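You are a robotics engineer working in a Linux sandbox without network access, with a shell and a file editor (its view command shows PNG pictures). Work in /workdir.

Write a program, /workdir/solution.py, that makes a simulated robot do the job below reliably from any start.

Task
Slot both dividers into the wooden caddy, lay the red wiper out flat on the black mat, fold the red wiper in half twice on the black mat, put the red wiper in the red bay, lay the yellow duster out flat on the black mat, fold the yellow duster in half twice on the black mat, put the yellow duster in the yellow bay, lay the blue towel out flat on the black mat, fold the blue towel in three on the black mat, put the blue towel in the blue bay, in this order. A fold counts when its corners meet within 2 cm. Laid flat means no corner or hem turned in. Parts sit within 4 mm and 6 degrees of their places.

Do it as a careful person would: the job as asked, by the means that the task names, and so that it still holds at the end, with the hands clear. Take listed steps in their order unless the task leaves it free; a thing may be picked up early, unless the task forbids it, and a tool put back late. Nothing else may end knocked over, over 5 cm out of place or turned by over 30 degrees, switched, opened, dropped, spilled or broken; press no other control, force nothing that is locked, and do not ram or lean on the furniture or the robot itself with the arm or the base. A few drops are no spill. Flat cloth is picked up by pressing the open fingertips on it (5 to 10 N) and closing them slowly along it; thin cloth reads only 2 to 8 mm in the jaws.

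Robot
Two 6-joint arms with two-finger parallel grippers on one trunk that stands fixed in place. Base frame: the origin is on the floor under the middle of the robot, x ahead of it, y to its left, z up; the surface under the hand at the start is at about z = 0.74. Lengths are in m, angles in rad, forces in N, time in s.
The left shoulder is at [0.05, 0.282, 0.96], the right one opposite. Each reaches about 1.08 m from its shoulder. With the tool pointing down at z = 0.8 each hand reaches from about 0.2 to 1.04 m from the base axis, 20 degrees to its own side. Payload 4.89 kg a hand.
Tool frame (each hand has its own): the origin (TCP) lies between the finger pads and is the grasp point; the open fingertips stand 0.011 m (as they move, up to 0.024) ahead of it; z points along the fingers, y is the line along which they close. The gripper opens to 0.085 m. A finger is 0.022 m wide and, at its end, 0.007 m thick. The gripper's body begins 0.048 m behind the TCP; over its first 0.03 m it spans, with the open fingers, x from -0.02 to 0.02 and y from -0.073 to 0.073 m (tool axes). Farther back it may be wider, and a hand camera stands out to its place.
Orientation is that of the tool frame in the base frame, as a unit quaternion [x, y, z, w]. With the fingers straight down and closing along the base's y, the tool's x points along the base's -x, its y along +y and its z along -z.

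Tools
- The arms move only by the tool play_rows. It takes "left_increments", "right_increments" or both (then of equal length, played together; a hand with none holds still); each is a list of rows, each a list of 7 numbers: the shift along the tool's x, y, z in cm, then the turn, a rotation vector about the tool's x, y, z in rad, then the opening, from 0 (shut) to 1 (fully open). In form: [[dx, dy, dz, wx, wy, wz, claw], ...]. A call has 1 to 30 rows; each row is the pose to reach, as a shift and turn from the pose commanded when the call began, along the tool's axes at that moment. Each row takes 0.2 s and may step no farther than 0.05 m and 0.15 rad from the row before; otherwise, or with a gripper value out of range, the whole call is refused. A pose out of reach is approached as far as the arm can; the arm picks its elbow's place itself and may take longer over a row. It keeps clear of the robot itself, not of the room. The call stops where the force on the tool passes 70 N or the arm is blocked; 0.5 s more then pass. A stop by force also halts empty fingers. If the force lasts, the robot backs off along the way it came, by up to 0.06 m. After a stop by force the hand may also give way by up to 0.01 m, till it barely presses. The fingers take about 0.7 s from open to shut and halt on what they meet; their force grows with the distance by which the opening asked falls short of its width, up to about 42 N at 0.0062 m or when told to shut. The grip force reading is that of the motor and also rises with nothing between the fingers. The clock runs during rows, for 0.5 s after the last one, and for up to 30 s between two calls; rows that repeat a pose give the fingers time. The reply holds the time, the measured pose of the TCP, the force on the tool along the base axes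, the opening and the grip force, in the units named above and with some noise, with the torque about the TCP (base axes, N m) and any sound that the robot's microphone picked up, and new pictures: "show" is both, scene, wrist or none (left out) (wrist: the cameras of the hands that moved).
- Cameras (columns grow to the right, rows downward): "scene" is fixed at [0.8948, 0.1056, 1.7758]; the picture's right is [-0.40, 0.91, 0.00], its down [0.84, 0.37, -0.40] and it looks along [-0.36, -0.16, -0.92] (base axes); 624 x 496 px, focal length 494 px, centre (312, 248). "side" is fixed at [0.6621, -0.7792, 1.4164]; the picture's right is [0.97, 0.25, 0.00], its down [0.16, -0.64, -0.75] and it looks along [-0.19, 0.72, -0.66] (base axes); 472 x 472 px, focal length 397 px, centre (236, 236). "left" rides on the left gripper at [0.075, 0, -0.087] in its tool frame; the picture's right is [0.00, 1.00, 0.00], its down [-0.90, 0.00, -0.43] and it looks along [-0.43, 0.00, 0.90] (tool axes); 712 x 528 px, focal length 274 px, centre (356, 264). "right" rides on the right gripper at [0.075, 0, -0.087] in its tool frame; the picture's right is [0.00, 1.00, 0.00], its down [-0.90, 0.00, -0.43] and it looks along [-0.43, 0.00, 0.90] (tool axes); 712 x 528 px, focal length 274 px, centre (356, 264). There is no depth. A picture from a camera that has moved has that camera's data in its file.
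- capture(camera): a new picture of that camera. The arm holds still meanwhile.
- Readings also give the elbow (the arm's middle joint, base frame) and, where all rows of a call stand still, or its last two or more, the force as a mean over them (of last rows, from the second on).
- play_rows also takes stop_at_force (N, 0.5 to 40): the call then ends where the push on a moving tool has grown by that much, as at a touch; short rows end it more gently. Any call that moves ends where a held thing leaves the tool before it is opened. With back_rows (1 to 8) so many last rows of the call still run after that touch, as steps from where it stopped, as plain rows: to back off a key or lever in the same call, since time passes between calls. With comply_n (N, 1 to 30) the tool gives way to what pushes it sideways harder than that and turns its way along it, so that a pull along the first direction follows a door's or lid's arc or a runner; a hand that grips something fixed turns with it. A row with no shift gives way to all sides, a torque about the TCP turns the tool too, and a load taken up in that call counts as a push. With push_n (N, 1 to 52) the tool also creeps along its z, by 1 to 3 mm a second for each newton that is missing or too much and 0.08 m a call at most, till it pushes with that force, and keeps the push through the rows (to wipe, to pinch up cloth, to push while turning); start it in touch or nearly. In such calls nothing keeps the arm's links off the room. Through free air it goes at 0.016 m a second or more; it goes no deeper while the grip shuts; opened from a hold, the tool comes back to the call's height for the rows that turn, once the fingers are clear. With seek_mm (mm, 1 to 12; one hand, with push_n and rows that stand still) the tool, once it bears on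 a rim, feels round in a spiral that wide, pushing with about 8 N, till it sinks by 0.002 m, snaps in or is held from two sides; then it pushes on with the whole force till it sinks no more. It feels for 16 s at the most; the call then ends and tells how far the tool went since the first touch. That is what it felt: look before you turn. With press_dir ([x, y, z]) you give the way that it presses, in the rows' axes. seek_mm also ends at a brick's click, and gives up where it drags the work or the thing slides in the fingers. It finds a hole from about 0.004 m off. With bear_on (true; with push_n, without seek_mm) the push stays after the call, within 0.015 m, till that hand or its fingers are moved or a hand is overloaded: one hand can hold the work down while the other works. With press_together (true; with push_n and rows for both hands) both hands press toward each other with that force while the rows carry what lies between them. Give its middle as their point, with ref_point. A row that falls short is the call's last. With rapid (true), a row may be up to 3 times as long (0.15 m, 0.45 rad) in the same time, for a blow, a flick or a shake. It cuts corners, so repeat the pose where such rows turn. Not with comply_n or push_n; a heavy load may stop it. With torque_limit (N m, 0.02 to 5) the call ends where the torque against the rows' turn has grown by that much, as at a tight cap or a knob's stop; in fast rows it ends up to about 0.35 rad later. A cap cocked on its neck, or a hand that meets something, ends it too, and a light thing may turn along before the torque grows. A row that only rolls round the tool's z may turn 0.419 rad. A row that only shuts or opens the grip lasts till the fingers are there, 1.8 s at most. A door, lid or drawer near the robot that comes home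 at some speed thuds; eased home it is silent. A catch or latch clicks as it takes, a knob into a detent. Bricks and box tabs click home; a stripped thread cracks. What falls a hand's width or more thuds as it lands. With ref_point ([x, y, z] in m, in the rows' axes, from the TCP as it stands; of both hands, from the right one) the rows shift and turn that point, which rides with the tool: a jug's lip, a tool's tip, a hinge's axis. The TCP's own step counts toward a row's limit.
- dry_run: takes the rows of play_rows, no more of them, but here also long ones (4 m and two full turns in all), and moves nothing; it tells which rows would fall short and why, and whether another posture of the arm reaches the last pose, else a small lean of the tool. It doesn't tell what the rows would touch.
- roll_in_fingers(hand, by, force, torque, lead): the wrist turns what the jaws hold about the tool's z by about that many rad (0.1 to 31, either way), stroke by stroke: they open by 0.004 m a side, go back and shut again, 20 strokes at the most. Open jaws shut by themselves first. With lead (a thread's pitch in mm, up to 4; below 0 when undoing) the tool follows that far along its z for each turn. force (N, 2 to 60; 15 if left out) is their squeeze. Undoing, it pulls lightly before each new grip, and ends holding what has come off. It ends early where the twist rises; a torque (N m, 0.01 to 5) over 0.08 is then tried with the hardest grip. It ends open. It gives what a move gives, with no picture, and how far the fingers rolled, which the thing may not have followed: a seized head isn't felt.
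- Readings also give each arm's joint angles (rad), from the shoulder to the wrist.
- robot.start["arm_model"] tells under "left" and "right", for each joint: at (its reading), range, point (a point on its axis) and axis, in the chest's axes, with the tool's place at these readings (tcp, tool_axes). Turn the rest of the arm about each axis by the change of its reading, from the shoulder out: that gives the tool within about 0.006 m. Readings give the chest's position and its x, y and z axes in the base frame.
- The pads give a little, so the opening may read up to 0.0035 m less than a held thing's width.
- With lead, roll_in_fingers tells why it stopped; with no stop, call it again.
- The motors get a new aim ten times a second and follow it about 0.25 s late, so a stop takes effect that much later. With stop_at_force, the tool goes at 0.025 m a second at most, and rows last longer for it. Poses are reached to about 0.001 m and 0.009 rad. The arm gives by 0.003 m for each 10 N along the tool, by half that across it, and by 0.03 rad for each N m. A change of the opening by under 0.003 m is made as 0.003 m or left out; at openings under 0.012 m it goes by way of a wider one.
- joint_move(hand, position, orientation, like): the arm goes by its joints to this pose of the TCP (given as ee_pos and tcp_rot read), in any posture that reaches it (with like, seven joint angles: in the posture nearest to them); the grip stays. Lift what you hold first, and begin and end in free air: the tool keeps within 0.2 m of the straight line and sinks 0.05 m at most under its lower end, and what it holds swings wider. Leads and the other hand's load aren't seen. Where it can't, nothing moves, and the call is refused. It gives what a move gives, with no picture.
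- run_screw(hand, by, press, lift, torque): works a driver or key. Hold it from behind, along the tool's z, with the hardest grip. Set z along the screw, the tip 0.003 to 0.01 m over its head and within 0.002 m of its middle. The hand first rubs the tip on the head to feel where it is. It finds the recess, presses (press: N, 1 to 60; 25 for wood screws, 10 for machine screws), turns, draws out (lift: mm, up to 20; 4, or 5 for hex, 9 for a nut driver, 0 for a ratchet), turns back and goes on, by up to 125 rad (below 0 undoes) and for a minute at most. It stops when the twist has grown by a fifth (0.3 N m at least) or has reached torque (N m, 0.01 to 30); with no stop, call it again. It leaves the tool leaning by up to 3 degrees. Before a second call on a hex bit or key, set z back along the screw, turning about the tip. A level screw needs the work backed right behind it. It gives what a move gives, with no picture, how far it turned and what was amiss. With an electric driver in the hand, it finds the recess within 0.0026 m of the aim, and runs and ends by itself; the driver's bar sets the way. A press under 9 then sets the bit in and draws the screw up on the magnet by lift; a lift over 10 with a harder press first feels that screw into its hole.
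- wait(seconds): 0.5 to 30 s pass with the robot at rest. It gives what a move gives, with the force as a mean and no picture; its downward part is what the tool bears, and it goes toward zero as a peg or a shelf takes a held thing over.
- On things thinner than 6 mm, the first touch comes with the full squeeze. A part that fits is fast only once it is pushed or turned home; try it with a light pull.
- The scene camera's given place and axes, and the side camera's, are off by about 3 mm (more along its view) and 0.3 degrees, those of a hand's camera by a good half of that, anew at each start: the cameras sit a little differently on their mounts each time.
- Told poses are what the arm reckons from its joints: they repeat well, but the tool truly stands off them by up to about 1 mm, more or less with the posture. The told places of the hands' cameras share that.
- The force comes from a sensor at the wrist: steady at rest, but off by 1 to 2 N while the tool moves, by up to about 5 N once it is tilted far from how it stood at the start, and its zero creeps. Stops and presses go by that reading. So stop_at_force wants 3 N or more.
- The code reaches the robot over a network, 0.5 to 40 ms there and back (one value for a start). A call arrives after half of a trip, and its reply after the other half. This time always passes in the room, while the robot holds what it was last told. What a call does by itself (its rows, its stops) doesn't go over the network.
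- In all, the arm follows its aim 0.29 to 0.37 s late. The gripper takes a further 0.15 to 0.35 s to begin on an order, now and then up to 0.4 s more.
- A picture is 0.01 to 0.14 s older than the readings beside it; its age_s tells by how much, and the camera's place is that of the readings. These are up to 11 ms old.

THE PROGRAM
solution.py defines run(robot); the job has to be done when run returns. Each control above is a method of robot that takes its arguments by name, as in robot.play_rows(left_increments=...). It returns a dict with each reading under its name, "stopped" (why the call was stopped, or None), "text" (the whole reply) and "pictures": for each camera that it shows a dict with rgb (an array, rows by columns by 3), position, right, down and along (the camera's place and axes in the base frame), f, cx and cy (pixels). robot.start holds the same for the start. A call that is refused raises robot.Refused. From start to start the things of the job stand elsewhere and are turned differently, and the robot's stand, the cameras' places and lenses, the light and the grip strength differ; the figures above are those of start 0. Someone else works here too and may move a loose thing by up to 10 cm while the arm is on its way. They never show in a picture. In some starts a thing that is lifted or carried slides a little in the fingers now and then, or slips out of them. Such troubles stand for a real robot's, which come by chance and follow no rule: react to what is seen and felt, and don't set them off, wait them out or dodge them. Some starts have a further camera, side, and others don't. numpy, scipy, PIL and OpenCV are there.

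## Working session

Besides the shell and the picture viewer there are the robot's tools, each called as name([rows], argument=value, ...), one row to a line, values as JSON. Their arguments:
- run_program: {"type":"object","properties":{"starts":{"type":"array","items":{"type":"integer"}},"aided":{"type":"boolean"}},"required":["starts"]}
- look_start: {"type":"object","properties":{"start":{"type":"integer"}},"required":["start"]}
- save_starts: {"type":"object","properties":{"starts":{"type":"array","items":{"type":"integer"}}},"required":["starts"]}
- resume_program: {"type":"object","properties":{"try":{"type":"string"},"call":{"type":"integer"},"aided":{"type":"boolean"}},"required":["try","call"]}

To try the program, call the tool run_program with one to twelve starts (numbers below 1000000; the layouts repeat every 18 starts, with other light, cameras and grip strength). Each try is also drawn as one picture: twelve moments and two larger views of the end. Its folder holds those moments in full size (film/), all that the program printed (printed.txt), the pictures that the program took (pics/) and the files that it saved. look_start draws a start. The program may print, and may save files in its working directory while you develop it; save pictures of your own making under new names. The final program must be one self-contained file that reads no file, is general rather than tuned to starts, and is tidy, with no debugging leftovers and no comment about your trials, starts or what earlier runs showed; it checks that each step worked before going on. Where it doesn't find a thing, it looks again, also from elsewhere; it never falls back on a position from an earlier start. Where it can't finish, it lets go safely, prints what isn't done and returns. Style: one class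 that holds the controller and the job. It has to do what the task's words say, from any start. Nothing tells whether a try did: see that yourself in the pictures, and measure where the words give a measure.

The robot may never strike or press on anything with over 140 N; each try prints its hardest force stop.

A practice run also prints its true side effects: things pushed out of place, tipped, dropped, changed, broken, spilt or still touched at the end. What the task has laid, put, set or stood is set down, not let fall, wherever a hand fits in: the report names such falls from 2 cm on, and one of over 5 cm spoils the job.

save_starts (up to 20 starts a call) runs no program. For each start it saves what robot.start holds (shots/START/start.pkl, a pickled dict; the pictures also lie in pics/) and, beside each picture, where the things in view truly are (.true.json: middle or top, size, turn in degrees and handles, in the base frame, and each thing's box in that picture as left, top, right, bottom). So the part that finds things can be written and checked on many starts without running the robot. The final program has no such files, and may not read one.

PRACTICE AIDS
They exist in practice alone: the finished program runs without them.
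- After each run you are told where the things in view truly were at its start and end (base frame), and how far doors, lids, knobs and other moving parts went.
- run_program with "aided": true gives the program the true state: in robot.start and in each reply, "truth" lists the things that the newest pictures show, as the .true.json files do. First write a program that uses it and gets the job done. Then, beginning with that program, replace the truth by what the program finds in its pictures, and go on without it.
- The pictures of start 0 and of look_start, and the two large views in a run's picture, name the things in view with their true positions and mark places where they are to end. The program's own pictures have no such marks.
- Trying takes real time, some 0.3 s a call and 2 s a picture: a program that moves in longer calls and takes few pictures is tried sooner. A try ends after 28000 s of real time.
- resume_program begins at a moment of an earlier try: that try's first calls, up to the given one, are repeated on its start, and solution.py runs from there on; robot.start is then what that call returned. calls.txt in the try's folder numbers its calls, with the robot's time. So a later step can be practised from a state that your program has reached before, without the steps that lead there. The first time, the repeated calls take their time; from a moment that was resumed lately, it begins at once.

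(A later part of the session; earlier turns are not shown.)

```bash
cd /workdir; cat src/p1.py
```

```text
    # ------------------------------------------------------------------ seeing

    def picture(self, camera):
        """A new picture, freed of the colour cast that the grey table had in this camera's first one."""
        pic = self.robot.capture(camera=camera)["pictures"][camera]
        pic = dict(pic, rgb=np.float32(pic["rgb"]) / 255)
        if camera not in self.casts:
            pixels, cast = self.top_view(pic, np.array([0.62, 0, TABLE]), 0.28, 0.004).reshape(-1, 3), 1
            for _ in range(2):
                grey = pixels[(pixels / cast).min(1) > np.maximum(0.2, 0.72 * (pixels / cast).max(1))]
                if len(grey):
                    cast = np.median(grey[grey[:, 1] > 0.7 * np.percentile(grey[:, 1], 90)], axis=0)
                    cast /= cast.mean()
            self.casts[camera] = cast
        return dict(pic, rgb=pic["rgb"] / self.casts[camera])

    @staticmethod
    def project(pic, points):
        rays = np.asarray(points, float) - pic["position"]
        depth = np.maximum(rays @ pic["along"], 1e-6)
        return np.stack([pic["cx"] - 0.5 + pic["f"] * (rays @ pic["right"]) / depth,
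                         pic["cy"] - 0.5 + pic["f"] * (rays @ pic["down"]) / depth], -1).astype(np.float32)

    def sample(self, pic, points):
        """The colours (0 to 1) that a picture shows at a grid of points in space."""
        return cv2.remap(pic["rgb"], self.project(pic, points), None, cv2.INTER_LINEAR)

    def top_view(self, pic, centre, half, cell=0.001):
        """The level square around centre as seen from above; rows run along x and columns along y."""
        ticks = np.arange(-half, half + cell / 2, cell)
        return self.sample(pic, centre + np.stack(np.broadcast_arrays(ticks[:, None], ticks[None, :], 0), -1))

    @staticmethod
    def shades(view):
        """Hue, saturation and value of a view."""
        return cv2.split(cv2.cvtColor(cv2.GaussianBlur(view, (0, 0), 0.8), cv2.COLOR_RGB2HSV))

    def colour_mask(self, view, colour, least=None):
        hue, saturation, value = self.shades(view)
        middle, spread, usual = COLOURS[colour]
        return (np.abs(self.wrap(hue - middle, 360)) < spread) & (saturation > (least or usual)) & (value * saturation > 0.04)

    @staticmethod
    def area(outline):
        following = np.roll(outline, -1, 0)
        return 0.5 * float(np.sum(outline[:, 0] * following[:, 1] - outline[:, 1] * following[:, 0]))

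    def outlines(self, mask, centre, half, cell=0.001, least=0.002):
        """The blobs of a top view, largest first, each as an anticlockwise ring of points 1 mm apart."""
        mask = cv2.morphologyEx(mask.astype(np.uint8), cv2.MORPH_CLOSE, np.ones((3, 3), np.uint8))
        found = []
        for contour in cv2.findContours(mask, cv2.RETR_EXTERNAL, cv2.CHAIN_APPROX_NONE)[0]:
            if cv2.contourArea(contour) * cell ** 2 > least:
                ring = ndimage.gaussian_filter1d(contour[:, 0, ::-1] * cell + centre[:2] - half, 1, axis=0, mode="wrap")
                ring = np.vstack([ring, ring[:1]])
                run = np.r_[0, np.cumsum(np.linalg.norm(np.diff(ring, axis=0), axis=1))]
                ring = np.stack([np.interp(np.arange(0, run[-1], 0.001), run, column) for column in ring.T], 1)
                found.append(ring if self.area(ring) > 0 else ring[::-1])
        return sorted(found, key=self.area, reverse=True)

    @staticmethod
    def fit_line(points):
        """A point on the line through the points, and its direction from the first to the last."""
        middle = points.mean(0)
        direction = np.linalg.svd(points - middle, full_matrices=False)[2][0]
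        return middle, direction * np.sign(direction @ (points[-1] - points[0]) + 1e-12)

    @staticmethod
    def crossing(first, second):
        (p, u), (q, v) = first, second
        return p + u * np.linalg.lstsq(np.stack([u, -v], 1), q - p, rcond=None)[0][0]

    def fit_quad(self, outline):
        """The corners, anticlockwise, at which the four main sides of an outline would meet."""
        quad = cv2.boxPoints(cv2.minAreaRect((outline * 1000).astype(np.float32))).astype(float) / 1000
        quad = quad if self.area(quad) > 0 else quad[::-1]
        for band in (0.03, 0.008):
            lines = []
            for start, end in zip(quad, np.roll(quad, -1, 0)):
                along = self.unit(end - start)
                share = (outline - start) @ along / max(self.distance(start, end), 1e-6)
                near = (np.abs(share - 0.5) < 0.38) & (np.abs((outline - start) @ self.left_of(along)) < band)
                points = outline[near][np.argsort(share[near])]
                lines.append(self.fit_line(points) if len(points) > 20 else (start, along))
            quad = np.array([self.crossing(lines[i - 1], lines[i]) for i in range(4)])
        return quad

    def facing(self, quad, heading):
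        """A quad's corners, anticlockwise, such that its first side is the one that faces that heading."""
        outward = [self.unit(quad[i] + quad[(i + 1) % 4] - 2 * quad.mean(0)) @ self.toward(heading) for i in range(4)]
        return np.roll(quad, -int(np.argmax(outward)), 0)

    def straight_run(self, points):
        """How far a row of points runs on straight from its first one."""
        for count in range(12, len(points), 3):
            normal = self.left_of(self.unit(points[count] - points[0]))
            if np.abs((points[:count] - points[0]) @ normal).max() > 0.002 + 0.00003 * count:
                return count / 1000
        return len(points) / 1000

    def corners(self, outline):
        """The points of a cloth's outline. Their doubt is near 0 where they look like a corner lying free."""
        before, after = outline - np.roll(outline, 10, 0), np.roll(outline, -10, 0) - outline
        bend = np.arctan2(before[:, 0] * after[:, 1] - before[:, 1] * after[:, 0], np.sum(before * after, 1))
        found = []
        for index in np.flatnonzero((bend > 0.6) & (bend == ndimage.maximum_filter1d(bend, 21, mode="wrap"))):
            arms = [outline[(index + way * np.arange(3, len(outline) // 2)) % len(outline)] for way in (1, -1)]
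            runs = [self.straight_run(arm) for arm in arms]
            lines = [self.fit_line(arm[1:int(1000 * np.clip(run - 0.005, 0.022, 0.045))]) for arm, run in zip(arms, runs)]
            sides = [direction for _, direction in lines]
            angle = np.degrees(np.arccos(np.clip(sides[0] @ sides[1], -1, 1)))
            blunt = self.distance(self.crossing(*lines), outline[index])
            doubt = (abs(angle - 89) / 12 + min(max(blunt - 0.002, 0) / 0.003, 2)
                     + sum(max(0.06 - run, 0) / 0.025 for run in runs))
            found.append(dict(index=index, point=outline[index], sides=sides, runs=runs, angle=angle, doubt=doubt))
        return found

    def cloth_outline(self, pic, colour, around, half=0.33):
        """The outline of the cloth nearest to a place, or None. What is in the caddy or off the table is left out."""
        centre, cell = self.at(around, self.mat[2] + 0.002), half / 330
        view = self.top_view(pic, centre, half, cell)
        mask = np.uint8(self.colour_mask(view, colour))
        mask[:max(0, int((self.mat[0] - MAT_SIZE / 2 - 0.06 - centre[0] + half) / cell))] = 0
        self.blank(mask, pic, centre, cell, np.add(CADDY, (0, 0, 0.01, 0.01)), (TABLE, RIM))
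        found = [outline for outline in self.outlines(mask, centre, half, cell, least=0.004) if self.area(outline) < 0.09]
        self.view = view, centre[:2] - half, pic  #D
        return min(found, key=lambda outline: self.distance(outline.mean(0), around), default=None)

    def blank(self, mask, pic, centre, cell, box, heights):
        """Clear what a box of the caddy covers in the mask of a top view."""
        eye = pic["position"]
        corners = np.vstack([eye[:2] + (self.placed(self.caddy, self.box_corners(box)) - eye[:2])
                             * (eye[2] - centre[2]) / (eye[2] - z) for z in heights])
        cells = (corners - centre[:2])[:, ::-1] / cell + len(mask) / 2
        cv2.fillConvexPoly(mask, cv2.convexHull(np.int32(cells)), 0)

    def look_at_cloth(self, colour, eye=(0, 0, 0.32)):
        """Find a cloth, look straight down on it with the left hand and return its outline."""
        for shift in ((0, 0), (0.25, 0), (0.1, 0.3), (0.3, 0.3), (0.25, -0.15)):
            around = self.mat[:2] + shift
            for _ in range(3):
                pos = self.at(around, TABLE) + (eye if self.distance(around, self.mat) < 0.15 else UP * 0.26)
                self.move({"left": [(self.nearest("left", pos), self.down(), JAW)] * 3, "right": [self.aside("right")]}, **BRISK)
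                pic = self.picture("left")
                outline = self.cloth_outline(pic, colour, self.mat, 0.66)
                if outline is not None:
                    outline = self.cloth_outline(pic, colour, outline.mean(0))
                if outline is None:
                    break
                if self.distance(outline.mean(0), around) < 0.12:
                    self.draw(outline, colour)  #D
                    return outline
                around = outline.mean(0)
        raise RuntimeError(f"the {colour} cloth is not in sight")
```

```bash
cd /workdir; cat src/p2.py
```

```text
    # ------------------------------------------------------------------ finding the mat, the caddy and the dividers
    # Where a thing lies is given as (x, y, yaw).

    def placed(self, pose, local):
        return pose[:2] + np.asarray(local)[..., :2] @ self.spin(pose[2]).as_matrix()[:2, :2].T

    def local(self, pose, points):
        return (np.asarray(points)[..., :2] - pose[:2]) @ self.spin(pose[2]).as_matrix()[:2, :2]

    @staticmethod
    def box_corners(box):
        return np.array(box[:2]) + np.array([[-1, -1], [1, -1], [1, 1], [-1, 1]]) * box[2:] / 2

    def match_boxes(self, parts, centre, half, cell):
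        """The pose at which boxes cover most of their masks, and how much they cover."""
        best = None, -1
        for yaw in np.radians(np.arange(-30, 31, 3)):
            score = 0
            for box, mask in parts:
                cells = self.placed(np.array([0, 0, yaw]), self.box_corners(box))[:, ::-1] / cell + 64
                stencil = cv2.fillConvexPoly(np.zeros((129, 129), np.float32), np.int32(cells * 16), 1, shift=4)
                score += cv2.filter2D(np.float32(mask), -1, stencil / stencil.sum(), borderType=cv2.BORDER_CONSTANT)
            if score.max() > best[1]:
                best = np.r_[centre[:2] - half + cell * np.argwhere(score > score.max() - 0.005).mean(0), yaw], score.max()
        return best

    def fit_boxes(self, pic, pose, boxes, z, reaches):
        """Refine a pose so that the sides of its boxes lie on the edges in a picture."""
        starts = np.vstack([self.box_corners(box) for box in boxes])
        sides = np.vstack([np.roll(self.box_corners(box), -1, 0) for box in boxes]) - starts
        marks = (starts[:, None] + sides[:, None] * np.linspace(0.08, 0.92, 96)[:, None]).reshape(-1, 2)
        pose, scale, nadir = np.array(pose), 0.0, pic["position"][:2]
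        for reach in reaches:
            points = nadir + (1 + scale) * (self.placed(pose, marks) - nadir)
            normals = np.repeat([self.toward(self.heading(side) + pose[2] + np.pi / 2) for side in sides], 96, 0)
            offsets = np.arange(-reach, reach, 0.0001)
            grid = points[:, None] + normals[:, None] * offsets[:, None]
            colours = self.sample(pic, np.dstack([grid, np.full(grid.shape[:2], z)])).reshape(-1, 8, len(offsets), 3)
            slopes = ndimage.gaussian_filter1d(colours.mean(1), 6, axis=1, order=1, mode="nearest")
            misses = offsets[np.linalg.norm(slopes, axis=2).argmax(1)]
            points, normals = points.reshape(-1, 8, 2).mean(1), normals[::8]
            terms = np.c_[normals, np.sum(self.left_of((points - pose[:2]).T).T * normals, 1),
                          np.sum((points - nadir) * normals, 1)]
            change = np.zeros(4)
            for spread in np.geomspace(reach, 0.0005, 6):
                weights = 1 / (1 + ((misses - terms @ change) / spread) ** 2)
                change = np.linalg.lstsq(terms * weights[:, None], misses * weights, rcond=None)[0]
            pose, scale = pose + change[:3], scale + change[3]
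        return pose

    def mat_in(self, pic):
        centre = self.at(pic["position"], TABLE + MAT_THICKNESS)
        _, saturation, value = self.shades(self.top_view(pic, centre, 0.6, 0.004))
        light = np.percentile(value[(saturation < 0.25) & (value > 0)], 80)
        dark = (saturation < 0.25) & (value < 0.66 * light) & (value > 0)
        box = (0, 0, MAT_SIZE, MAT_SIZE)
        pose, score = self.match_boxes([(box, 4.0 * dark), ((0, 0, 0.37, 0.37), -3.77 * dark)], centre, 0.6, 0.004)
        self.score = score  #D
        return self.fit_boxes(pic, pose, [box], centre[2], (0.012, 0.005)) if score > 0.75 else None

    def caddy_in(self, pic):
        centre = self.at(pic["position"], FLOOR)
        view = self.top_view(pic, centre, 0.6, 0.004)
        pose, score = self.match_boxes([(box, self.colour_mask(view, colour, 0.33) / 3) for colour, box in PATCHES.items()],
                                       centre, 0.6, 0.004)
        self.score = score  #D
        return self.fit_boxes(pic, pose, PATCHES.values(), FLOOR, (0.009, 0.004, 0.003)) if score > 0.65 else None

    def look_from(self, hand, point, z, yaw=0.0):
        self.move({hand: [self.at(self.pos[hand], max(self.pos[hand][2], TABLE + 0.12)),
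                          *[(self.nearest(hand, self.at(point, z)), self.down(yaw), JAW)] * 3]}, **BRISK)
        return self.picture(hand)

    def search(self, hand, finder, around, name):
        """Look for a thing from over a place and from round about it, and once more from right over the thing."""
        for shift in ((0, 0), (0.12, 0), (0, 0.12 * SIDE[hand]), (0, -0.12 * SIDE[hand]), (-0.08, 0)):
            pose = finder(self.look_from(hand, around[:2] + np.array(shift), TABLE + 0.33))
            if pose is not None and self.distance(pose, self.pos[hand]) > 0.04:
                pose = finder(self.look_from(hand, pose, TABLE + 0.33))
            if pose is not None:
                return pose
        raise RuntimeError(f"the {name} is not in sight")

    def find_mat(self):
        self.move({"right": [(np.array([0.45, -0.4, TABLE + 0.3]), self.down(), JAW)]}, **BRISK)
        self.mat = self.at(self.search("left", self.mat_in, np.array([0.45, 0.05]), "black mat"), TABLE + MAT_THICKNESS)

    def find_caddy(self):
        self.move({"left": [self.aside("left")]}, **BRISK)
        self.caddy = self.search("right", self.caddy_in, self.aside("right")[0] if self.caddy is None else self.caddy, "caddy")

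    def gauge_caddy(self):
        """Measure where the caddy is from opposite views, in which the errors of the camera's mount cancel."""
        told, seen = [], []
        for along, way in ((-0.09, 1), (0.09, 1), (0.09, -1), (-0.09, -1)):
            pic = self.look_from("right", self.placed(self.caddy, (along, 0)), TABLE + 0.23, self.caddy[2] + way * np.pi / 2)
            pose = self.caddy_in(pic)
            if pose is None or self.distance(pose, self.caddy) > 0.012:
                raise RuntimeError("the caddy has moved")
            self.note('CADDY', pose)  #D
            told.append(pic["position"][:2])
            seen.append(self.local(pose, told[-1]))
        yaw = self.heading([-1, 1, 1, -1] @ np.array(told)) - self.heading([-1, 1, 1, -1] @ np.array(seen))
        self.caddy = np.r_[self.placed(np.r_[np.mean(told, 0), yaw], -np.mean(seen, 0)), yaw]

    def divider_in(self, pic, wanted):
        """The pose and length of the brown bar outside the caddy that is most like a divider of this length, or None."""
        centre = self.at(pic["position"], DIVIDER_TOP)
        hue, saturation, value = self.shades(self.top_view(pic, centre, 0.36))
        light = np.percentile(value[(saturation < 0.25) & (value > 0)], 80)
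        mask = cv2.medianBlur(np.uint8((np.abs(hue - 23) < 14) & (saturation > 0.15) & (value < 0.95 * light)), 5)
        self.blank(mask, pic, centre, 0.001, np.add(CADDY, (0, 0, 0.012, 0.012)), (TABLE, RIM))
        self.mask = mask  #D
        found = []
        for outline in self.outlines(mask, centre, 0.36, least=0.0007):
            points = outline[::2]
            ends = points[list(divmod(np.linalg.norm(points[:, None] - points, axis=2).argmax(), len(points)))]
            length = self.distance(*ends)
            first, last = (outline[np.linalg.norm(outline - end, axis=1) < 0.012].mean(0) for end in ends)
            pose = np.r_[(first + last) / 2, self.heading(last - first), length]
            if 0.7 < length / wanted < 1.15 and np.ptp(self.local(pose, outline)[:, 1]) < 0.1:
                found.append(pose)
        return min(found, key=lambda pose: abs(pose[3] - wanted) + 0.3 * self.distance(pose, centre), default=None)

    def gauge_divider(self, length):
        """Where the divider of this length stands, as the mean of two opposite views that agree."""
        pose = self.search("right", lambda pic: self.divider_in(pic, length), self.placed(self.caddy, (0.28, 0)), "divider")
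        yaw, before = self.easy_yaw("right", pose) + self.wrap(pose[2] + np.pi / 2 - self.easy_yaw("right", pose), np.pi), None
        for _ in range(5):
            view = self.within_twist("right", pose, self.unwound("right", pose, yaw))
            pic = self.look_from("right", pose[:2] + 0.075 * self.toward(view), DIVIDER_TOP + 0.13, view)
            pose = self.divider_in(pic, length)
            if pose is None:
                break
            self.note('DIV', pose)  #D
            if abs(pose[3] - length) < 0.04 * length + 0.004:
                pose = self.fit_boxes(pic, pose[:3], [(0, 0, length, 0.006)], DIVIDER_TOP, (0.003, 0.003, 0.0025))
                self.note('DIV', pose)  #D
                if before is not None and self.distance(pose, before) < 0.008:
                    return np.r_[(pose[:2] + before[:2]) / 2, pose[2]]
                before, yaw = pose, yaw + np.pi
        raise RuntimeError("the divider is not to be found standing")

    # ------------------------------------------------------------------ slotting a divider in

    def settle(self, pos, rot):
        """Bring the right hand to a pose as closely as its readings allow."""
        self.move({"right": [(pos, rot)] * 2})
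        for _ in range(2):
            now, turned = self.measured("right")
            if self.distance(now, pos) < 0.0005 and (rot * turned.inv()).magnitude() < 0.003:
                break
            self.move({"right": [(self.pos["right"] + pos - now, rot * turned.inv() * self.rot["right"])] * 2})

    def along_line(self, point, heading):
        """The right hand's easiest turn in which its fingers close across a line."""
        easy = self.easy_yaw("right", point)
        return self.down(easy + self.wrap(heading - easy, np.pi))

    def take_divider(self, length):
        """Lift a divider out of the rest. Return how far its middle lies from the fingers, along the tool's x."""
        pose = self.gauge_divider(length)
        middle, rot = self.at(pose, DIVIDER_TOP - 0.003), self.along_line(pose, pose[2])
        grip = middle + rot.apply([0.028 * (length > 0.3), 0, 0])   # two posts stand beside the long one's middle
        self.go("right", grip + UP * 0.08, rot, 0.026, **BRISK)
        self.settle(grip + UP * 0.035, rot)
        if self.go("right", self.at(self.pos["right"], grip[2]), stop_at_force=4):
            raise RuntimeError("the fingers met the divider")
        self.move({"right": [(None, None, 0.0)] * 2})
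        aside = rot.inv().apply(middle - self.measured("right")[0])[0]
        self.go("right", self.pos["right"] + UP * 0.058, step=0.015)
        if not 0.002 < self.opening("right") < 0.008:
            raise RuntimeError("the divider is not in the hand")
        return aside

    def lower_into_slot(self, box, aside):
        """Lower the held divider end by end, waggling each end until it finds the gap between its posts. True if it is in."""
        length, heading = max(box[2:]), self.caddy[2] + np.pi / 2 * (box[3] > box[2])
        middle, along = self.at(self.placed(self.caddy, box[:2]), 0), self.at(self.toward(heading), 0)
        level, across = self.along_line(middle, heading), np.cross(UP, along)
        hold = UP * (DIVIDER_HEIGHT - 0.003) - along * length / 2 - level.apply([aside, 0, 0])

        def pose(ahead, first, second, first_off=0.0, second_off=0.0):
            """The waypoint for these heights of the divider's lower corners, and these shifts along and across the slot."""
            turn = Rotation.from_rotvec((across * (second - first) + UP * (first_off - second_off)) / length)
            return middle + along * (length / 2 + ahead) + across * first_off + UP * first + turn.apply(hold), turn * level

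        high, low = (FLOOR + DIVIDER_HEIGHT if length < 0.3 else RIM) + 0.005, POSTS - 0.007
        waggle = list(zip(np.linspace(POSTS + 0.003, low, 24), 0.003 * np.sin(np.linspace(0, 6 * np.pi, 25)[1:])))
        start = pose(-0.003, POSTS + 0.006, high)
        self.go("right", self.at(start[0], self.pos["right"][2]), level)
        self.held('over')  #D
        self.move({"right": [start] + [pose(-0.003, z, high, off) for z, off in waggle]})
        self.held('A')  #D
        self.move({"right": [pose(0.002, low, z) for z in (high, high, *np.arange(high, POSTS + 0.003, -0.003))]
                   + [pose(0.0005, low, z, 0, off) for z, off in waggle]})
        self.held('B')  #D
        self.move({"right": [pose(0, low - 0.004, low - 0.004), pose(0, FLOOR - 0.003, FLOOR - 0.003)]},
                  step=0.004, stop_at_force=12)
        self.held('in')  #D
        return self.measured("right")[0][2] < FLOOR + hold[2] + 0.005

    def slot_divider(self, name):
        done = self.lower_into_slot(SLOTS[name], self.take_divider(max(SLOTS[name][2:])))
        self.move({"right": [(None, None, 0.026)] * 3 + [self.pos["right"] + UP * 0.06]})
        return done
```

```bash
cd /workdir; cat src/p3.py src/p4.py
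```

```text
    # ------------------------------------------------------------------ handling cloth
    # A grip is a dict: the point to pinch, the direction "out" along which the fingers close (toward the
    # loose flap beside the ridge), and the yaw and pitch of the hand. It may also tell by how much the wrist
    # rolls toward "out", and how far the hand gives way as it closes, so that one finger stays put.

    def surface(self, point):
        on_mat = np.abs(np.asarray(point[:2]) - self.mat[:2]).max() < MAT_SIZE / 2 + 0.02
        return self.mat[2] - (0 if on_mat else MAT_THICKNESS)

    @staticmethod
    def hem_grip(corner, side, inset=0.028):
        """The grip near a corner whose ridge runs beside the given one of its two hems."""
        along, across = corner["sides"][side], corner["sides"][1 - side]
        return dict(point=corner["point"] + along * HEM_INSET + across * inset, out=-across, give=across * PINCH / 2)

    def stances(self, hand, grip, goal, turn, leans=(0.0,)):
        """The (cost, yaw, pitch) with which a hand can take a grip and bring it to goal, turning by turn."""
        if "yaw" in grip:
            options = [(self.unwound(hand, grip["point"], grip["yaw"]), grip["pitch"])]
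        else:
            options = itertools.product(self.heading(grip["out"]) + np.pi * np.arange(-2.5, 3), leans)
        found = []
        for yaw, pitch in options:
            strain = max(abs(yaw - self.easy_yaw(hand, grip["point"])), abs(yaw + turn - self.easy_yaw(hand, goal)))
            if strain < 2.7 and all(self.reaches(hand, *self.tips(grip["point"], TABLE + z, yaw, pitch)) for z in (0, 0.07)):
                found.append((0.2 * strain + 3 * abs(pitch) + 0.3 * (pitch > 0), yaw, pitch))
        return sorted(found)

    def plan_pair(self, grips):
        """Give two grips the stances with which the hands get side by side untouched. Return the cost or None."""
        line = grips["left"]["point"] - grips["right"]["point"]
        turn, span = self.wrap(np.pi / 2 - self.heading(line)), np.linalg.norm(line)
        middle = grips["right"]["point"] + line / 2
        choices = [self.stances(hand, grips[hand], self.mat + [0, SIDE[hand] * span / 2, 0], turn, (0, -0.3, 0.3))
                   for hand in HANDS]
        for choice in sorted(itertools.product(*choices), key=lambda pair: pair[0][0] + pair[1][0]):
            room = min(self.clearance({
                hand: self.tips(middle + SIDE[hand] * span / 2 * self.toward(self.heading(line) + turn * f),
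                                TABLE, yaw + turn * f, pitch)
                for hand, (_, yaw, pitch) in zip(HANDS, choice)}) for f in (0, 0.3, 0.6, 1))
            if room > 0.022:
                for hand, (_, yaw, pitch) in zip(HANDS, choice):
                    grips[hand] = dict(grips[hand], yaw=yaw, pitch=pitch)
                return choice[0][0] + choice[1][0] + 0.2 * abs(turn)
        return None

    @staticmethod
    def middle(grips):
        return np.mean([grip["point"] for grip in grips.values()], axis=0)

    def abreast(self, first, second):
        """Grips for both hands that close across the line between two points; close together, they lean apart."""
        right, left = sorted((first, second), key=lambda point: point[1] + 0.3 * point[0])
        line = self.unit(left - right)
        pitch = -float(np.clip((0.15 + 0.02 * abs(line[0]) - self.distance(left, right)) * 4.2, 0, 0.42))
        return {hand: dict(point=point, out=SIDE[hand] * line, pitch=pitch,
                           yaw=self.wrap(self.heading(line) - np.pi / 2) - SIDE[hand] * np.pi / 2)
                for hand, point in zip(HANDS, (left, right))}

    def hold_at(self, hand, grip, height, gap=None):
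        """The waypoint for a grip at a height over the mat; the wrist leans further where the reach asks for it."""
        yaw, lean = self.within_twist(hand, grip["point"], grip["yaw"]), grip["out"] * grip.get("roll", 0)
        poses = [self.tips(grip["point"], self.mat[2] + height, yaw, grip["pitch"] + more, gap, lean)
                 for more in (0, -0.1, 0.1, -0.2, 0.2, -0.3, 0.3)]
        return next((pose for pose in poses if self.reaches(hand, *pose)), poses[0])

    def feasible(self, grips):
        poses = {hand: self.hold_at(hand, grip, 0) for hand, grip in grips.items()}
        return all(self.reaches(hand, *pose) for hand, pose in poses.items()) and self.clearance(poses) > 0.004

    def stage(self, grips):
        """Bring the hands over their grips; if one is to stand before the other, they come one by one."""
        poses = {hand: self.hold_at(hand, grips[hand], 0.11) if hand in grips else self.aside(hand) for hand in HANDS}
        if len(grips) == 2 and abs(self.unit(poses["left"][0] - poses["right"][0])[0]) > 0.5:
            self.go("left", *poses["left"], **BRISK)
            self.go("right", poses["right"][0] - [0, 0.1, 0], poses["right"][1], **BRISK)
        self.move({hand: [pose] for hand, pose in poses.items()}, **BRISK)

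    def leave(self, hands=HANDS):
        """Lift the hands off the cloth, open them so that none of it stays wedged, and part them."""
        tops = {hand: self.at(self.pos[hand], max(self.pos[hand][2], TABLE + 0.11)) for hand in hands}
        self.move({hand: [(self.pos[hand] + UP * 0.015, None, max(self.gap[hand], 0.034))] * 3
                   + [top, top + [0, -0.08 * (hand == "right"), 0.035]] for hand, top in tops.items()})

    def approach(self, grips, gap, layers=1):
        """Bring the open fingertips down to just over the cloth."""
        self.move({hand: [self.hold_at(hand, grip, self.surface(grip["point"]) - self.mat[2] - self.retreat(gap) + height, gap)
                          for height in (0.07, 0.015, 0.002 + 0.0012 * layers)] for hand, grip in grips.items()})

    def press(self, grips, force, stroke=0.0, gap=NARROW):
        """Press the fingertips on the cloth, and stroke outward a little if asked to."""
        self.approach(grips, gap, 2)
        shifts = [0] * 5 + [stroke / 2, stroke, stroke - 0.003, stroke - 0.003] * int(stroke > 0)
        self.play({hand: [(self.pos[hand] + self.at(grip["out"] * shift, 0), self.rot[hand], gap) for shift in shifts]
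                   for hand, grip in grips.items()}, push_n=force)

    def gather(self, grips, gap, narrowed, layers):
        """Press the open fingertips on the cloth and close them along it."""
        self.approach(grips, gap, layers)
        self.play({hand: [(self.pos[hand] + self.at(grip.get("give", (0, 0)), 0) * shut, self.rot[hand], narrowed if shut else gap)
                          for shut in (0, 0, 0, 0, 1, 1)] for hand, grip in grips.items()}, True, push_n=6)

    def lifts(self, grips):
        """Lift a little. True if all hands hold."""
        self.move({hand: [self.pos[hand] + UP * 0.02] for hand in grips}, may_slip=True)
        self.tag += ' o' + '/'.join(f'{self.opening(h) * 1000:.1f}' for h in grips)  #D
        return all(self.holds(hand) for hand in grips)

    def pinch(self, grips, gap=PINCH, layers=1):
        self.gather(grips, gap, 0.0, layers)
        return self.lifts(grips)

    def close_on(self, grips, height):
        """Stop pressing and close on gathered cloth at a height over the mat; that way its layers stay together."""
        self.stagepic(grips)  #D
        poses = {hand: self.hold_at(hand, grip, height) for hand, grip in grips.items()}
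        self.move({hand: [self.pos[hand] + UP * 0.004, pose, pose] for hand, pose in poses.items()}, may_slip=True)
        self.move({hand: [(*pose[:2], 0.0)] * 2 for hand, pose in poses.items()}, may_slip=True)
        self.stagepic(grips)  #D
        if not self.lifts(grips):
            self.put_back(grips)
            raise RuntimeError("a pinch came up empty")

    def release(self, grips, gap=0.05):
        """Open the fingers while they press on the cloth; the outer one draws the pinched ridge flat again."""
        self.play({hand: [(self.pos[hand], self.rot[hand], 0)] * 4 for hand in grips}, may_slip=True, push_n=5)
        gaps = np.linspace(0, gap, int(gap / 0.007))
        self.play({hand: [(self.pos[hand] + self.at(grip["out"] * wide / 2, -self.retreat(wide)), self.rot[hand], ahead)
                          for wide, ahead in zip(gaps, [*gaps[1:], gap])] for hand, grip in grips.items()})
        self.rise(grips)

    def put_back(self, grips):
        """Undo a pinch where it was made."""
        self.move({hand: [self.pos[hand] - UP * 0.016] for hand in grips}, may_slip=True)
        self.release({hand: dict(grip, out=grip["out"] * ("give" in grip)) for hand, grip in grips.items()})

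    def carry(self, grips, path, **options):
        """Move the hands as one through (middle, turn, height over the mat[, roll]). Return the grips as they then are."""
        grips = {hand: dict(grip, point=(self.pos[hand] + self.rot[hand].apply(UP * FINGERTIP))[:2])
                 for hand, grip in grips.items()}
        routes, moved = {hand: [] for hand in grips}, {}
        for (middle, turn, height, *roll), (hand, grip) in itertools.product(path, grips.items()):
            spin = self.spin(turn).as_matrix()[:2, :2]
            moved[hand] = dict(grip, point=middle + spin @ (grip["point"] - self.middle(grips)),
                               yaw=grip["yaw"] + turn, out=spin @ grip["out"], roll=sum(roll))
            routes[hand].append(self.hold_at(hand, moved[hand], height))
        self.move(routes, **options)
        return moved

    def trail(self, grips, origin, way, path, step=0.025):
        """Draw held cloth in the direction way, through (distance from origin, height over the mat, roll)."""
        grips = {hand: dict(grip, out=way) for hand, grip in grips.items()}
        return self.carry(grips, [(origin + way * along, 0, height, roll) for along, height, roll in path], step=step)

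    def lift(self, grips, goal, height):
        """Lift with both hands, swinging them round each other until they are side by side."""
        start, turn = self.middle(grips), self.wrap(np.pi / 2 - self.heading(grips["left"]["point"] - grips["right"]["point"]))
        return self.carry(grips, [(start + (goal - start) * f, turn * f, height * f ** 0.6) for f in (1 / 3, 2 / 3, 1)])

    def tauten(self, most):
        """Draw the hands apart until the cloth between them pulls, then ease off. True if it did pull."""
        pulled = self.move({hand: [self.pos[hand] + [0, SIDE[hand] * most / 2, 0]] for hand in HANDS},
                           step=0.003, stop_at_force=3)
        pull = (self.force("right") - self.force("left"))[1] / 2
        self.tag += f' d{(self.pos["left"][1] - self.pos["right"][1]) * 1000:.0f} F{pull:.0f}' + '' * pulled + '?' * (not pulled)  #D
        ease = 0.002 + 0.0005 * np.clip(pull, 0, 12)
        self.move({hand: [self.pos[hand] - [0, SIDE[hand] * ease, 0]] for hand in HANDS})
        return pulled

    # ------------------------------------------------------------------ a cloth that hangs from one hand
    # Places on it are reckoned from the holding hand, in axes that turn with that hand.

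    @staticmethod
    def peg(holder, z=1.29):
        """Where a hand holds up a cloth for the other one."""
        return np.array([0.6, SIDE[holder] * 0.03, z])

    def level(self, hand):
        """Fingers nearly level and pointing at the hanging cloth, the camera under them."""
        return self.down(-SIDE[hand] * 1.05, -1.35)

    def side_view(self, colour, holder):
        """The hanging cloth as the other hand sees it, on the upright plane (across, up) through the holding hand."""
        pic, (top, rot) = self.picture(OTHER[holder]), self.measured(holder)
        across = self.at(self.left_of(self.unit((top - pic["position"])[:2])), 0)
        ticks = np.linspace(-0.21, 0.21, 421)
        view = self.sample(pic, top + ticks[:, None, None] * across + (ticks[None, :, None] - 0.21) * UP)
        mask = self.colour_mask(view, colour, 0.2)
        found = [outline for outline in self.outlines(mask, np.array([0, -0.21]), 0.21, least=0.001)
                 if np.abs(outline[outline[:, 1] > -0.16, 0]).min(initial=1) < 0.04]
        self.hung(view, pic, colour, top, across, found)  #D
        if not found:
            raise RuntimeError("the cloth slipped out of the hand")
        inside = cv2.fillPoly(np.zeros((421, 421), np.uint8), [np.int32((found[0] + [0.21, 0.42])[:, ::-1] * 1000 + 0.5)], 1)
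        back = self.spin(-self.yaw(rot))
        return dict(outline=found[0], outside=ndimage.distance_transform_edt(inside == 0) / 1000,
                    eye=back.apply(pic["position"] - top), across=back.apply(across),
                    name=self.imname,  #D
                    )

    def scan(self, colour, holder):
        """Turn the hanging cloth in front of the other hand's camera and return the views."""
        hand, top, views = OTHER[holder], self.peg(holder), []
        rot = self.level(hand)
        yaw = -SIDE[holder] * np.pi / 2
        self.move({holder: [(top, self.down(yaw))] * 2,
                   hand: [(self.at(top - rot.apply(UP * 0.195), 0.985), rot, JAW)]}, beat=SWING, **BRISK)
        top[2] = min(top[2], 0.945 - self.side_view(colour, holder)["outline"][:, 1].min())
        for index in range(1, 7):
            self.move({holder: [(top, self.down(yaw + SIDE[holder] * index * np.pi / 6))] * 2})
            views.append(self.side_view(colour, holder))
        self.views = views  #D
        return views

    @staticmethod
    def misfit(views, points):
        """How far points lie outside of the cloth's outlines, at the worst."""
        worst = 0
        for view in views:
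            rays = points - view["eye"]
            seen = view["eye"] - rays * (view["eye"][:2] @ view["eye"][:2] / (rays[:, :2] @ view["eye"][:2]))[:, None]
            cells = [1000 * (seen @ view["across"] + 0.21), 1000 * (seen[:, 2] + 0.42)]
            worst = np.maximum(worst, ndimage.map_coordinates(view["outside"], cells, order=1, mode="nearest"))
        return worst

    def locate(self, views, view, point):
        """The place in space of a point on the outline of one view."""
        seen = point[0] * view["across"] + point[1] * UP
        places = seen + np.linspace(-0.1, 0.1, 101)[:, None] * self.unit(seen - view["eye"])
        misfit = self.misfit(views, places)
        return places[misfit < misfit.min() + 0.001].mean(0)

    def lowest_tip(self, views):
        """The lowest point of the hanging cloth, with the level direction in which its tip is broadest."""
        tips = [view["outline"][view["outline"][:, 1].argmin()] for view in views]
        widths = [np.ptp(view["outline"][np.linalg.norm(view["outline"] - tip, axis=1) < 0.03, 0])
                  for view, tip in zip(views, tips)]
        point = np.median([self.locate(views, view, tip) for view, tip in zip(views, tips)], axis=0)
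        broadest = self.heading(sum(width * self.toward(2 * self.heading(view["across"])) for view, width in zip(views, widths))) / 2
        return dict(point=point, headings=(broadest, broadest + np.pi), up=0.013, deep=0.02)

    def best_shoulder(self, views, missed):
        """The point on the hanging cloth's lower hem that stands out nearest to a side corner, or None."""
        found = []
        for view in views:
            for corner in self.corners(view["outline"]):
                outward = -self.unit(sum(corner["sides"]))
                point = self.locate(views, view, corner["point"])
                if abs(outward[0]) > 0.3 and outward[1] < 0.3 and 0.175 < np.linalg.norm(point) < 0.3:
                    out = view["across"] * np.sign(outward[0])
                    across = point + UP * 0.01 - out * 0.015 + np.linspace(-0.04, 0.04, 81)[:, None] * np.cross(UP, out)
                    bulk = np.sum(self.misfit(views, across) < 0.002) / 1000
                    cost = (max(np.linalg.norm(point), 0.215) + 0.5 * bulk + 0.0006 * max(corner["angle"], 80)
                            + 4 * self.misfit(views, point[None])[0]
                            + sum(0.05 for place in missed if np.linalg.norm(place - point) < 0.025))
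                    found.append(dict(point=point, headings=(self.heading(out),), up=0.01, deep=0.024, cost=cost,
                                      seen=(view["name"], corner["point"]),  #D
                                      ))
        return min(found, default=None, key=lambda one: one["cost"] - 0.01 * min(3, sum(
            np.linalg.norm(one["point"] - other["point"]) < 0.012 for other in found)))

    def nip(self, holder, target):
        """Take a point of the hanging cloth with the other hand and bring the hands side by side. True if both hold."""
        hand = OTHER[holder]
        rot = self.level(hand)
        ahead = self.at(self.toward(self.yaw(rot)), 0)
        top = self.peg(holder, min(self.peg(holder)[2], 0.96 - target["point"][2]))
        yaw = min((self.unwound(holder, top, self.yaw(rot) + np.pi - heading) for heading in target["headings"]),
                  key=lambda yaw: abs(yaw - self.easy_yaw(holder, top)))
        yaw = self.within_twist(holder, top, yaw)
        place = top + self.spin(yaw).apply(target["point"]) + UP * target["up"] + ahead * (target["deep"] - FINGERTIP)
        self.move({holder: [(top, self.down(yaw))], hand: [(place - ahead * 0.13, rot, 0.046)]}, beat=SWING, **BRISK)
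        self.move({hand: [place - ahead * 0.05]})
        self.aimed(hand, top + self.spin(yaw).apply(target["point"]), target)  #D
        self.move({hand: [place, place, (None, None, 0.0)]}, step=0.025)
        self.tag += f' n{self.opening(hand) * 1000:.1f}'  #D
        if not self.holds(hand):
            self.go(hand, place - ahead * 0.1, gap=0.04)
            return False
        line = top - place
        span = max(np.linalg.norm(line) - 0.03, 0.17)
        routes = {holder: [], hand: []}
        for f in (1 / 3, 2 / 3, 1):
            middle = (1 - f) * (place + line / 2) + f * np.array([0.6, 0, 1.1])
            half = self.unit((1 - f) * self.unit(line) + f * np.array([0, SIDE[holder], 0])) * span / 2
            turn = f * (SIDE[holder] * np.pi / 2 - self.yaw(rot))
            routes[holder].append((middle + half, self.down(self.within_twist(holder, middle + half, yaw + turn))))
            routes[hand].append((middle - half, self.down(self.yaw(rot) + turn, -1.35 * (1 - f ** 2))))
        self.move(routes)
        self.tauten(0.1)
        return all(self.holds(hand) for hand in HANDS)
```

```bash
cd /workdir; cat src/p5.py
```

```text
    # ------------------------------------------------------------------ laying a cloth out flat

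    def runway(self, way, along):
        """A place on the line along which a cloth is dragged onto the mat, toward +x or -x, clear of the robot."""
        return np.array([max(self.mat[0] + way * along, 0.21), min(self.mat[1] + 0.008, 0.16)])

    def drag_down(self, grips, way):
        """Drag the cloth that hangs between both hands down onto the mat, and let go."""
        self.carry(grips, [(self.runway(way, -0.23), 0, height) for height in (0.29, 0.25)], beat=SWING)
        path = ((-0.14, 0.21), (0.08, 0.028), (0.11, 0.009), (0.11, 0.004))
        self.carry(grips, [(self.runway(way, along), 0, height) for along, height in path], step=0.035)
        self.release(grips)

    def rock(self, grips, upper):
        """Let the cloth hang from one hand for a moment, so that a flap that is folded along its diagonal falls open."""
        middle, half = np.mean(list(self.pos.values()), 0) - UP * FINGERTIP, self.distance(*self.pos.values()) / 2 - 0.002
        routes = {hand: [] for hand in HANDS}
        for tilt, (hand, grip) in itertools.product((0.45, 0.9, 0.9, 0.9, 0.9, 0.45, 0), grips.items()):
            out, lower = np.array([0, SIDE[hand]]), hand != upper
            point, z = middle[:2] + out * half * np.cos(tilt), middle[2] + half * np.sin(tilt) * (1.4 - 2 * lower)
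            routes[hand].append(self.tips(point, z, self.within_twist(hand, point, grip["yaw"]), grip["pitch"], None,
                                          out * tilt * 0.5 * lower))
        self.move(routes, may_slip=True, **BRISK)

    def spread_out(self, grips, way, upper=None):
        grips = self.lift(grips, self.runway(way, -0.23) if upper is None else self.mat[:2] + AHEAD * 0.05, 0.28)
        self.tauten(max(0.28 - self.distance(*self.pos.values()), 0.02))
        if upper:
            self.rock(grips, upper)
        self.drag_down(grips, way)

    def best_pair(self, outline, corners):
        """The best way to take a cloth by two neighbouring corners, as (cost, grips, way), or None."""
        found = []
        for first, second in itertools.permutations([corner for corner in corners if corner["doubt"] < 2.5], 2):
            line = second["point"] - first["point"]
            span, run = np.linalg.norm(line), (second["index"] - first["index"]) % len(outline) / 1000
            astray = np.arccos(np.clip([first["sides"][0] @ line / span, -second["sides"][1] @ line / span], -1, 1))
            in_line = span > 0.205 and astray.max() < 0.3
            if not 0.18 < span < 0.295 or astray.max() > 0.9 or not (in_line or 0.225 < run < 0.33):
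                continue
            for way in (1, -1):
                grips = dict(zip(HANDS[::-way], (self.hem_grip(first, 1), self.hem_grip(second, 0))))
                if way * line[1] > -0.03 and all(self.can_pinch(grip) for grip in grips.values()):
                    cost = self.plan_pair(grips)
                    if cost is not None:
                        found.append((0.3 * cost + first["doubt"] + second["doubt"] + astray.sum(), grips, way))
        return min(found, key=lambda option: option[0], default=None)

    def can_pinch(self, grip):
        """Whether both fingers stand on the same level and clear of the caddy."""
        fingers = [grip["point"] + way * 0.026 * grip["out"] - self.mat[:2] for way in (1, -1)]
        on_mat = [np.abs(finger).max() < MAT_SIZE / 2 + 0.005 for finger in fingers]
        return on_mat[0] == on_mat[1] and all(finger[1] > -0.16 or finger[0] > 0.3 for finger in fingers)

    def first_grip(self, outline, corners):
        """The left hand's grip on the most promising tip of a crumpled cloth."""
        middle, found = outline.mean(0), []
        for corner in corners:
            for side in (0, 1):
                grip = self.hem_grip(corner, side)
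                if corner["doubt"] > 2.5 or corner["runs"][1 - side] < 0.045:
                    inward = self.unit(self.unit(sum(corner["sides"])) + self.unit(middle - corner["point"]))
                    grip = dict(point=corner["point"] + inward * 0.03, out=self.left_of(inward) if side else -inward)
                grip["body"] = self.heading(sum(corner["sides"]))
                turn = self.wrap(-np.pi / 2 - grip["body"])
                for cost, yaw, pitch in self.stances("left", grip, self.mat, turn, (0, -0.2, 0.2, -0.4, 0.4, -0.6))[:1]:
                    cost += min(corner["doubt"], 4) - 12 * self.distance(corner["point"], middle)
                    cost += 3 * (not self.can_pinch(grip)) - 5 * min(corner["runs"][1 - side], 0.08)
                    cost += sum(2 for point in self.missed if self.distance(point, grip["point"]) < 0.02)
                    found.append((cost, dict(grip, yaw=yaw, pitch=pitch)))
        if not found:
            raise RuntimeError("no tip of the cloth is in reach")
        return min(found, key=lambda option: option[0])[1]

    def lay_down(self, second, pinched):
        """Lay down a cloth that the second hand has just taken in the air, face up if the left hand still has its pinch."""
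        yaws = {hand: self.unwound(hand, self.pos[hand], self.yaw(self.rot[hand])) for hand in HANDS}
        body = pinched["body"] + yaws["left"] - pinched["yaw"] if pinched else 0
        way = -1 if np.cos(body) > 0 else 1
        grips = {hand: dict(yaw=yaw - self.wrap(yaw - np.pi / 2, np.pi), pitch=0.0, out=AHEAD * way) for hand, yaw in yaws.items()}
        if pinched:
            yaw = yaws["left"] + self.wrap(self.heading([-way, -1]) - body)
            grips["left"].update(yaw=yaw, out=self.toward(self.heading(pinched["out"]) + yaw - pinched["yaw"]) * ("give" in pinched))
        self.tag += f' b{np.degrees(self.wrap(body + np.pi / 2)):.0f}' * bool(pinched)  #D
        self.rock(grips, second)
        self.drag_down(grips, way)

    def open_up(self, colour, outline, corners):
        """Lift a crumpled cloth, pass it on until it hangs by a corner, and spread it between that and a second one."""
        grip = self.first_grip(outline, corners)
        self.mark('S', [grip])  #D
        if not self.pinch({"left": grip}, 0.038):
            self.missed.append(grip["point"])
            return self.put_back({"left": grip})
        self.missed = []
        self.go("left", self.pos["left"] + self.at(self.unit(self.mat[:2] - grip["point"]) * 0.08, 0.2))
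        holder, missed = "left", []
        for _ in range(6):
            views, hand = self.scan(colour, holder), OTHER[holder]
            lowest, shoulder = self.lowest_tip(views), self.best_shoulder(views, missed)
            by_corner = lowest["point"][2] < -0.29 and shoulder and len(missed) < 2
            target = shoulder if by_corner else lowest
            if not self.nip(holder, target):
                missed.append(target["point"])
            if self.holds(hand):
                if by_corner and self.holds(holder):
                    return self.lay_down(hand, grip)
                self.move({holder: [(None, None, 0.06), self.pos[holder] + [0, SIDE[holder] * 0.06, 0.06]]})
                holder, missed, grip = hand, [], None
        raise RuntimeError("no second corner of the cloth could be taken")

    def survey(self, colour, outline):
        """How a nearly flat cloth falls short of its shape: at its corners, along its LINES and anywhere on its hems."""
        quad = self.facing(self.fit_quad(outline), 0)
        tips = outline[np.linalg.norm(outline[:, None] - quad, axis=2).argmin(0)]
        lengths = np.array([self.distance(tips[i], tips[j]) for i, j in LINES])
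        size = CLOTHS[colour][::1 if lengths[:4] @ [-1, 1, -1, 1] > 0 else -1]
        ring = np.float32(quad * 1000)
        return dict(quad=quad, tips=tips, lacking=np.linalg.norm(quad - tips, axis=1),
                    short=np.r_[size, size, [np.hypot(*size)] * 2] - lengths,
                    astray=max(abs(cv2.pointPolygonTest(ring, (1000 * x, 1000 * y), True)) for x, y in outline[::4]) / 1000)

    def on_mat(self, outline):
        return np.abs(outline - self.mat[:2]).max() < MAT_SIZE / 2 + 0.002

    def wipe_out(self, pin, start, end):
        """Pin the cloth with one hand and skim over it with the other, to turn back a flap that lies on top."""
        grips = self.abreast(pin, start)
        wiper = min(HANDS, key=lambda hand: self.distance(grips[hand]["point"], start))
        if not self.feasible(grips) or end[1] < self.mat[1] - MAT_SIZE / 2 - 0.005:
            return
        self.stage(grips)
        self.press({OTHER[wiper]: grips[OTHER[wiper]]}, 4, gap=PINCH)
        self.move({wiper: [self.hold_at(wiper, grips[wiper], height, 0.002) for height in (0.06, 0.06, 0.02, 0.008)]})
        self.move({wiper: [self.hold_at(wiper, dict(grips[wiper], point=point), 0.005) for point in (start, end)]},
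                  step=0.02, stop_at_force=5)
        self.leave()

    def stretch(self, first, second, amount):
        """Press on two points of the cloth and draw them apart."""
        grips = self.abreast(first, second)
        self.stage(grips)
        self.press(grips, 3, min(amount / 2 + 0.003, 0.012))
        self.leave()

    def smooth(self, colour, outline):
        """Work the last flaws out of a cloth that is spread on the mat. Return its outline and whether it lies flat."""
        flaws = self.survey(colour, outline)
        quad, middle, wipes = flaws["quad"], flaws["quad"].mean(0), []
        for i, (corner, lacking) in enumerate(zip(quad, flaws["lacking"])):
            inward = self.unit(middle - corner)
            if lacking > 0.012:
                wipes.append((middle + inward * 0.1, corner + inward * min(2 * lacking + 0.03, 0.11), corner - inward * 0.012))
            if flaws["short"][i % 2:4:2].min() > 0.026:
                along = self.unit(quad[(i + 1) % 4] - corner)
                for share in (0.12, 0.88):
                    edge = corner + share * (quad[i - 1] - corner)
                    wipes.append((edge + along * 0.19, edge + along * 0.055, edge - along * 0.03))
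        for wipe in wipes:
            self.note('ACT', 'W')  #D
            self.wipe_out(*wipe)
        tries = np.zeros(len(LINES))
        for count in range(7):
            if wipes or count:
                outline = self.look_at_cloth(colour)
                flaws = self.survey(colour, outline)
            self.note('FLAT', np.int32(flaws["short"] * 1000), np.int32(flaws["lacking"] * 1000), int(flaws["astray"] * 1000))  #D
            if flaws["lacking"].max() > 0.018 or flaws["short"][:4].max() > 0.032:
                return outline, False
            points = [tip + self.unit(flaws["quad"].mean(0) - tip) * 0.024 for tip in flaws["tips"]]
            needs = np.r_[flaws["short"][:4], flaws["short"][4:] - flaws["short"][:3:-1] + 0.002]
            urges = (needs - 0.005 * tries) * [self.feasible(self.abreast(points[i], points[j])) for i, j in LINES]
            worst = urges.argmax()
            if urges[worst] < 0.0065 or count == 6:
                break
            tries[worst] += 1
            self.note('ACT', f's{worst}:{needs[worst] * 1000:.0f}')  #D
            self.stretch(*(points[i] for i in LINES[worst]), needs[worst])
        return outline, self.on_mat(outline) and max(flaws["lacking"].max(), flaws["astray"] + 0.002, needs.max()) < 0.0125

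    def lay_flat(self, colour):
        """Lay a cloth out flat on the mat and return its outline."""
        before = 0      # the share of the cloth that showed when it was last taken by two corners
        for _ in range(20):
            try:
                outline = self.look_at_cloth(colour)
                share = self.area(outline) / np.prod(CLOTHS[colour])
                smoothed = share > 0.8 and self.area(self.fit_quad(outline)) < self.area(outline) + 0.003 and self.on_mat(outline)
                if smoothed:
                    outline, flat = self.smooth(colour, outline)
                    if flat:
                        return outline
                corners = self.corners(outline)
                pair = self.best_pair(outline, corners) if share > max(0.42, min(before + 0.06, 0.72)) else None
                before = share if pair else 0
                if not pair:
                    self.open_up(colour, outline, corners)
                    continue
                _, grips, way = pair
                flip = smoothed and self.survey(colour, outline)["lacking"].max() > 0.012
                self.mark('PF'[int(flip)], grips.values())  #D
                if self.pinch(grips):
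                    upper = min(HANDS, key=lambda hand: self.distance(grips[hand]["point"], outline.mean(0)))
                    self.spread_out(grips, -way if flip else way, upper if share < 0.78 else None)
                else:
                    self.put_back(grips)
            except RuntimeError as trouble:
                self.set_down(trouble)
        raise RuntimeError(f"the {colour} cloth does not come to lie flat")

    def set_down(self, trouble):
        """After trouble: lower any cloth still held onto the mat, open and get the hands clear."""
        print(f"trouble: {trouble}")
        self.note('TROUBLE', trouble); self.tag += ' !'  #D
        holding = [hand for hand in HANDS if self.holds(hand)]
        self.rise()
        for hand in HANDS:
            if hand not in holding:
                self.move({hand: [self.aside(hand)]})
        if holding:
            shift = self.mat - np.mean([self.pos[hand] for hand in holding], axis=0)
            self.move({hand: [self.at(self.pos[hand] + shift, z) for z in (TABLE + 0.3, self.mat[2] + 0.045)]
                       + [(None, None, PINCH)] for hand in holding})
            self.rise(holding)
```

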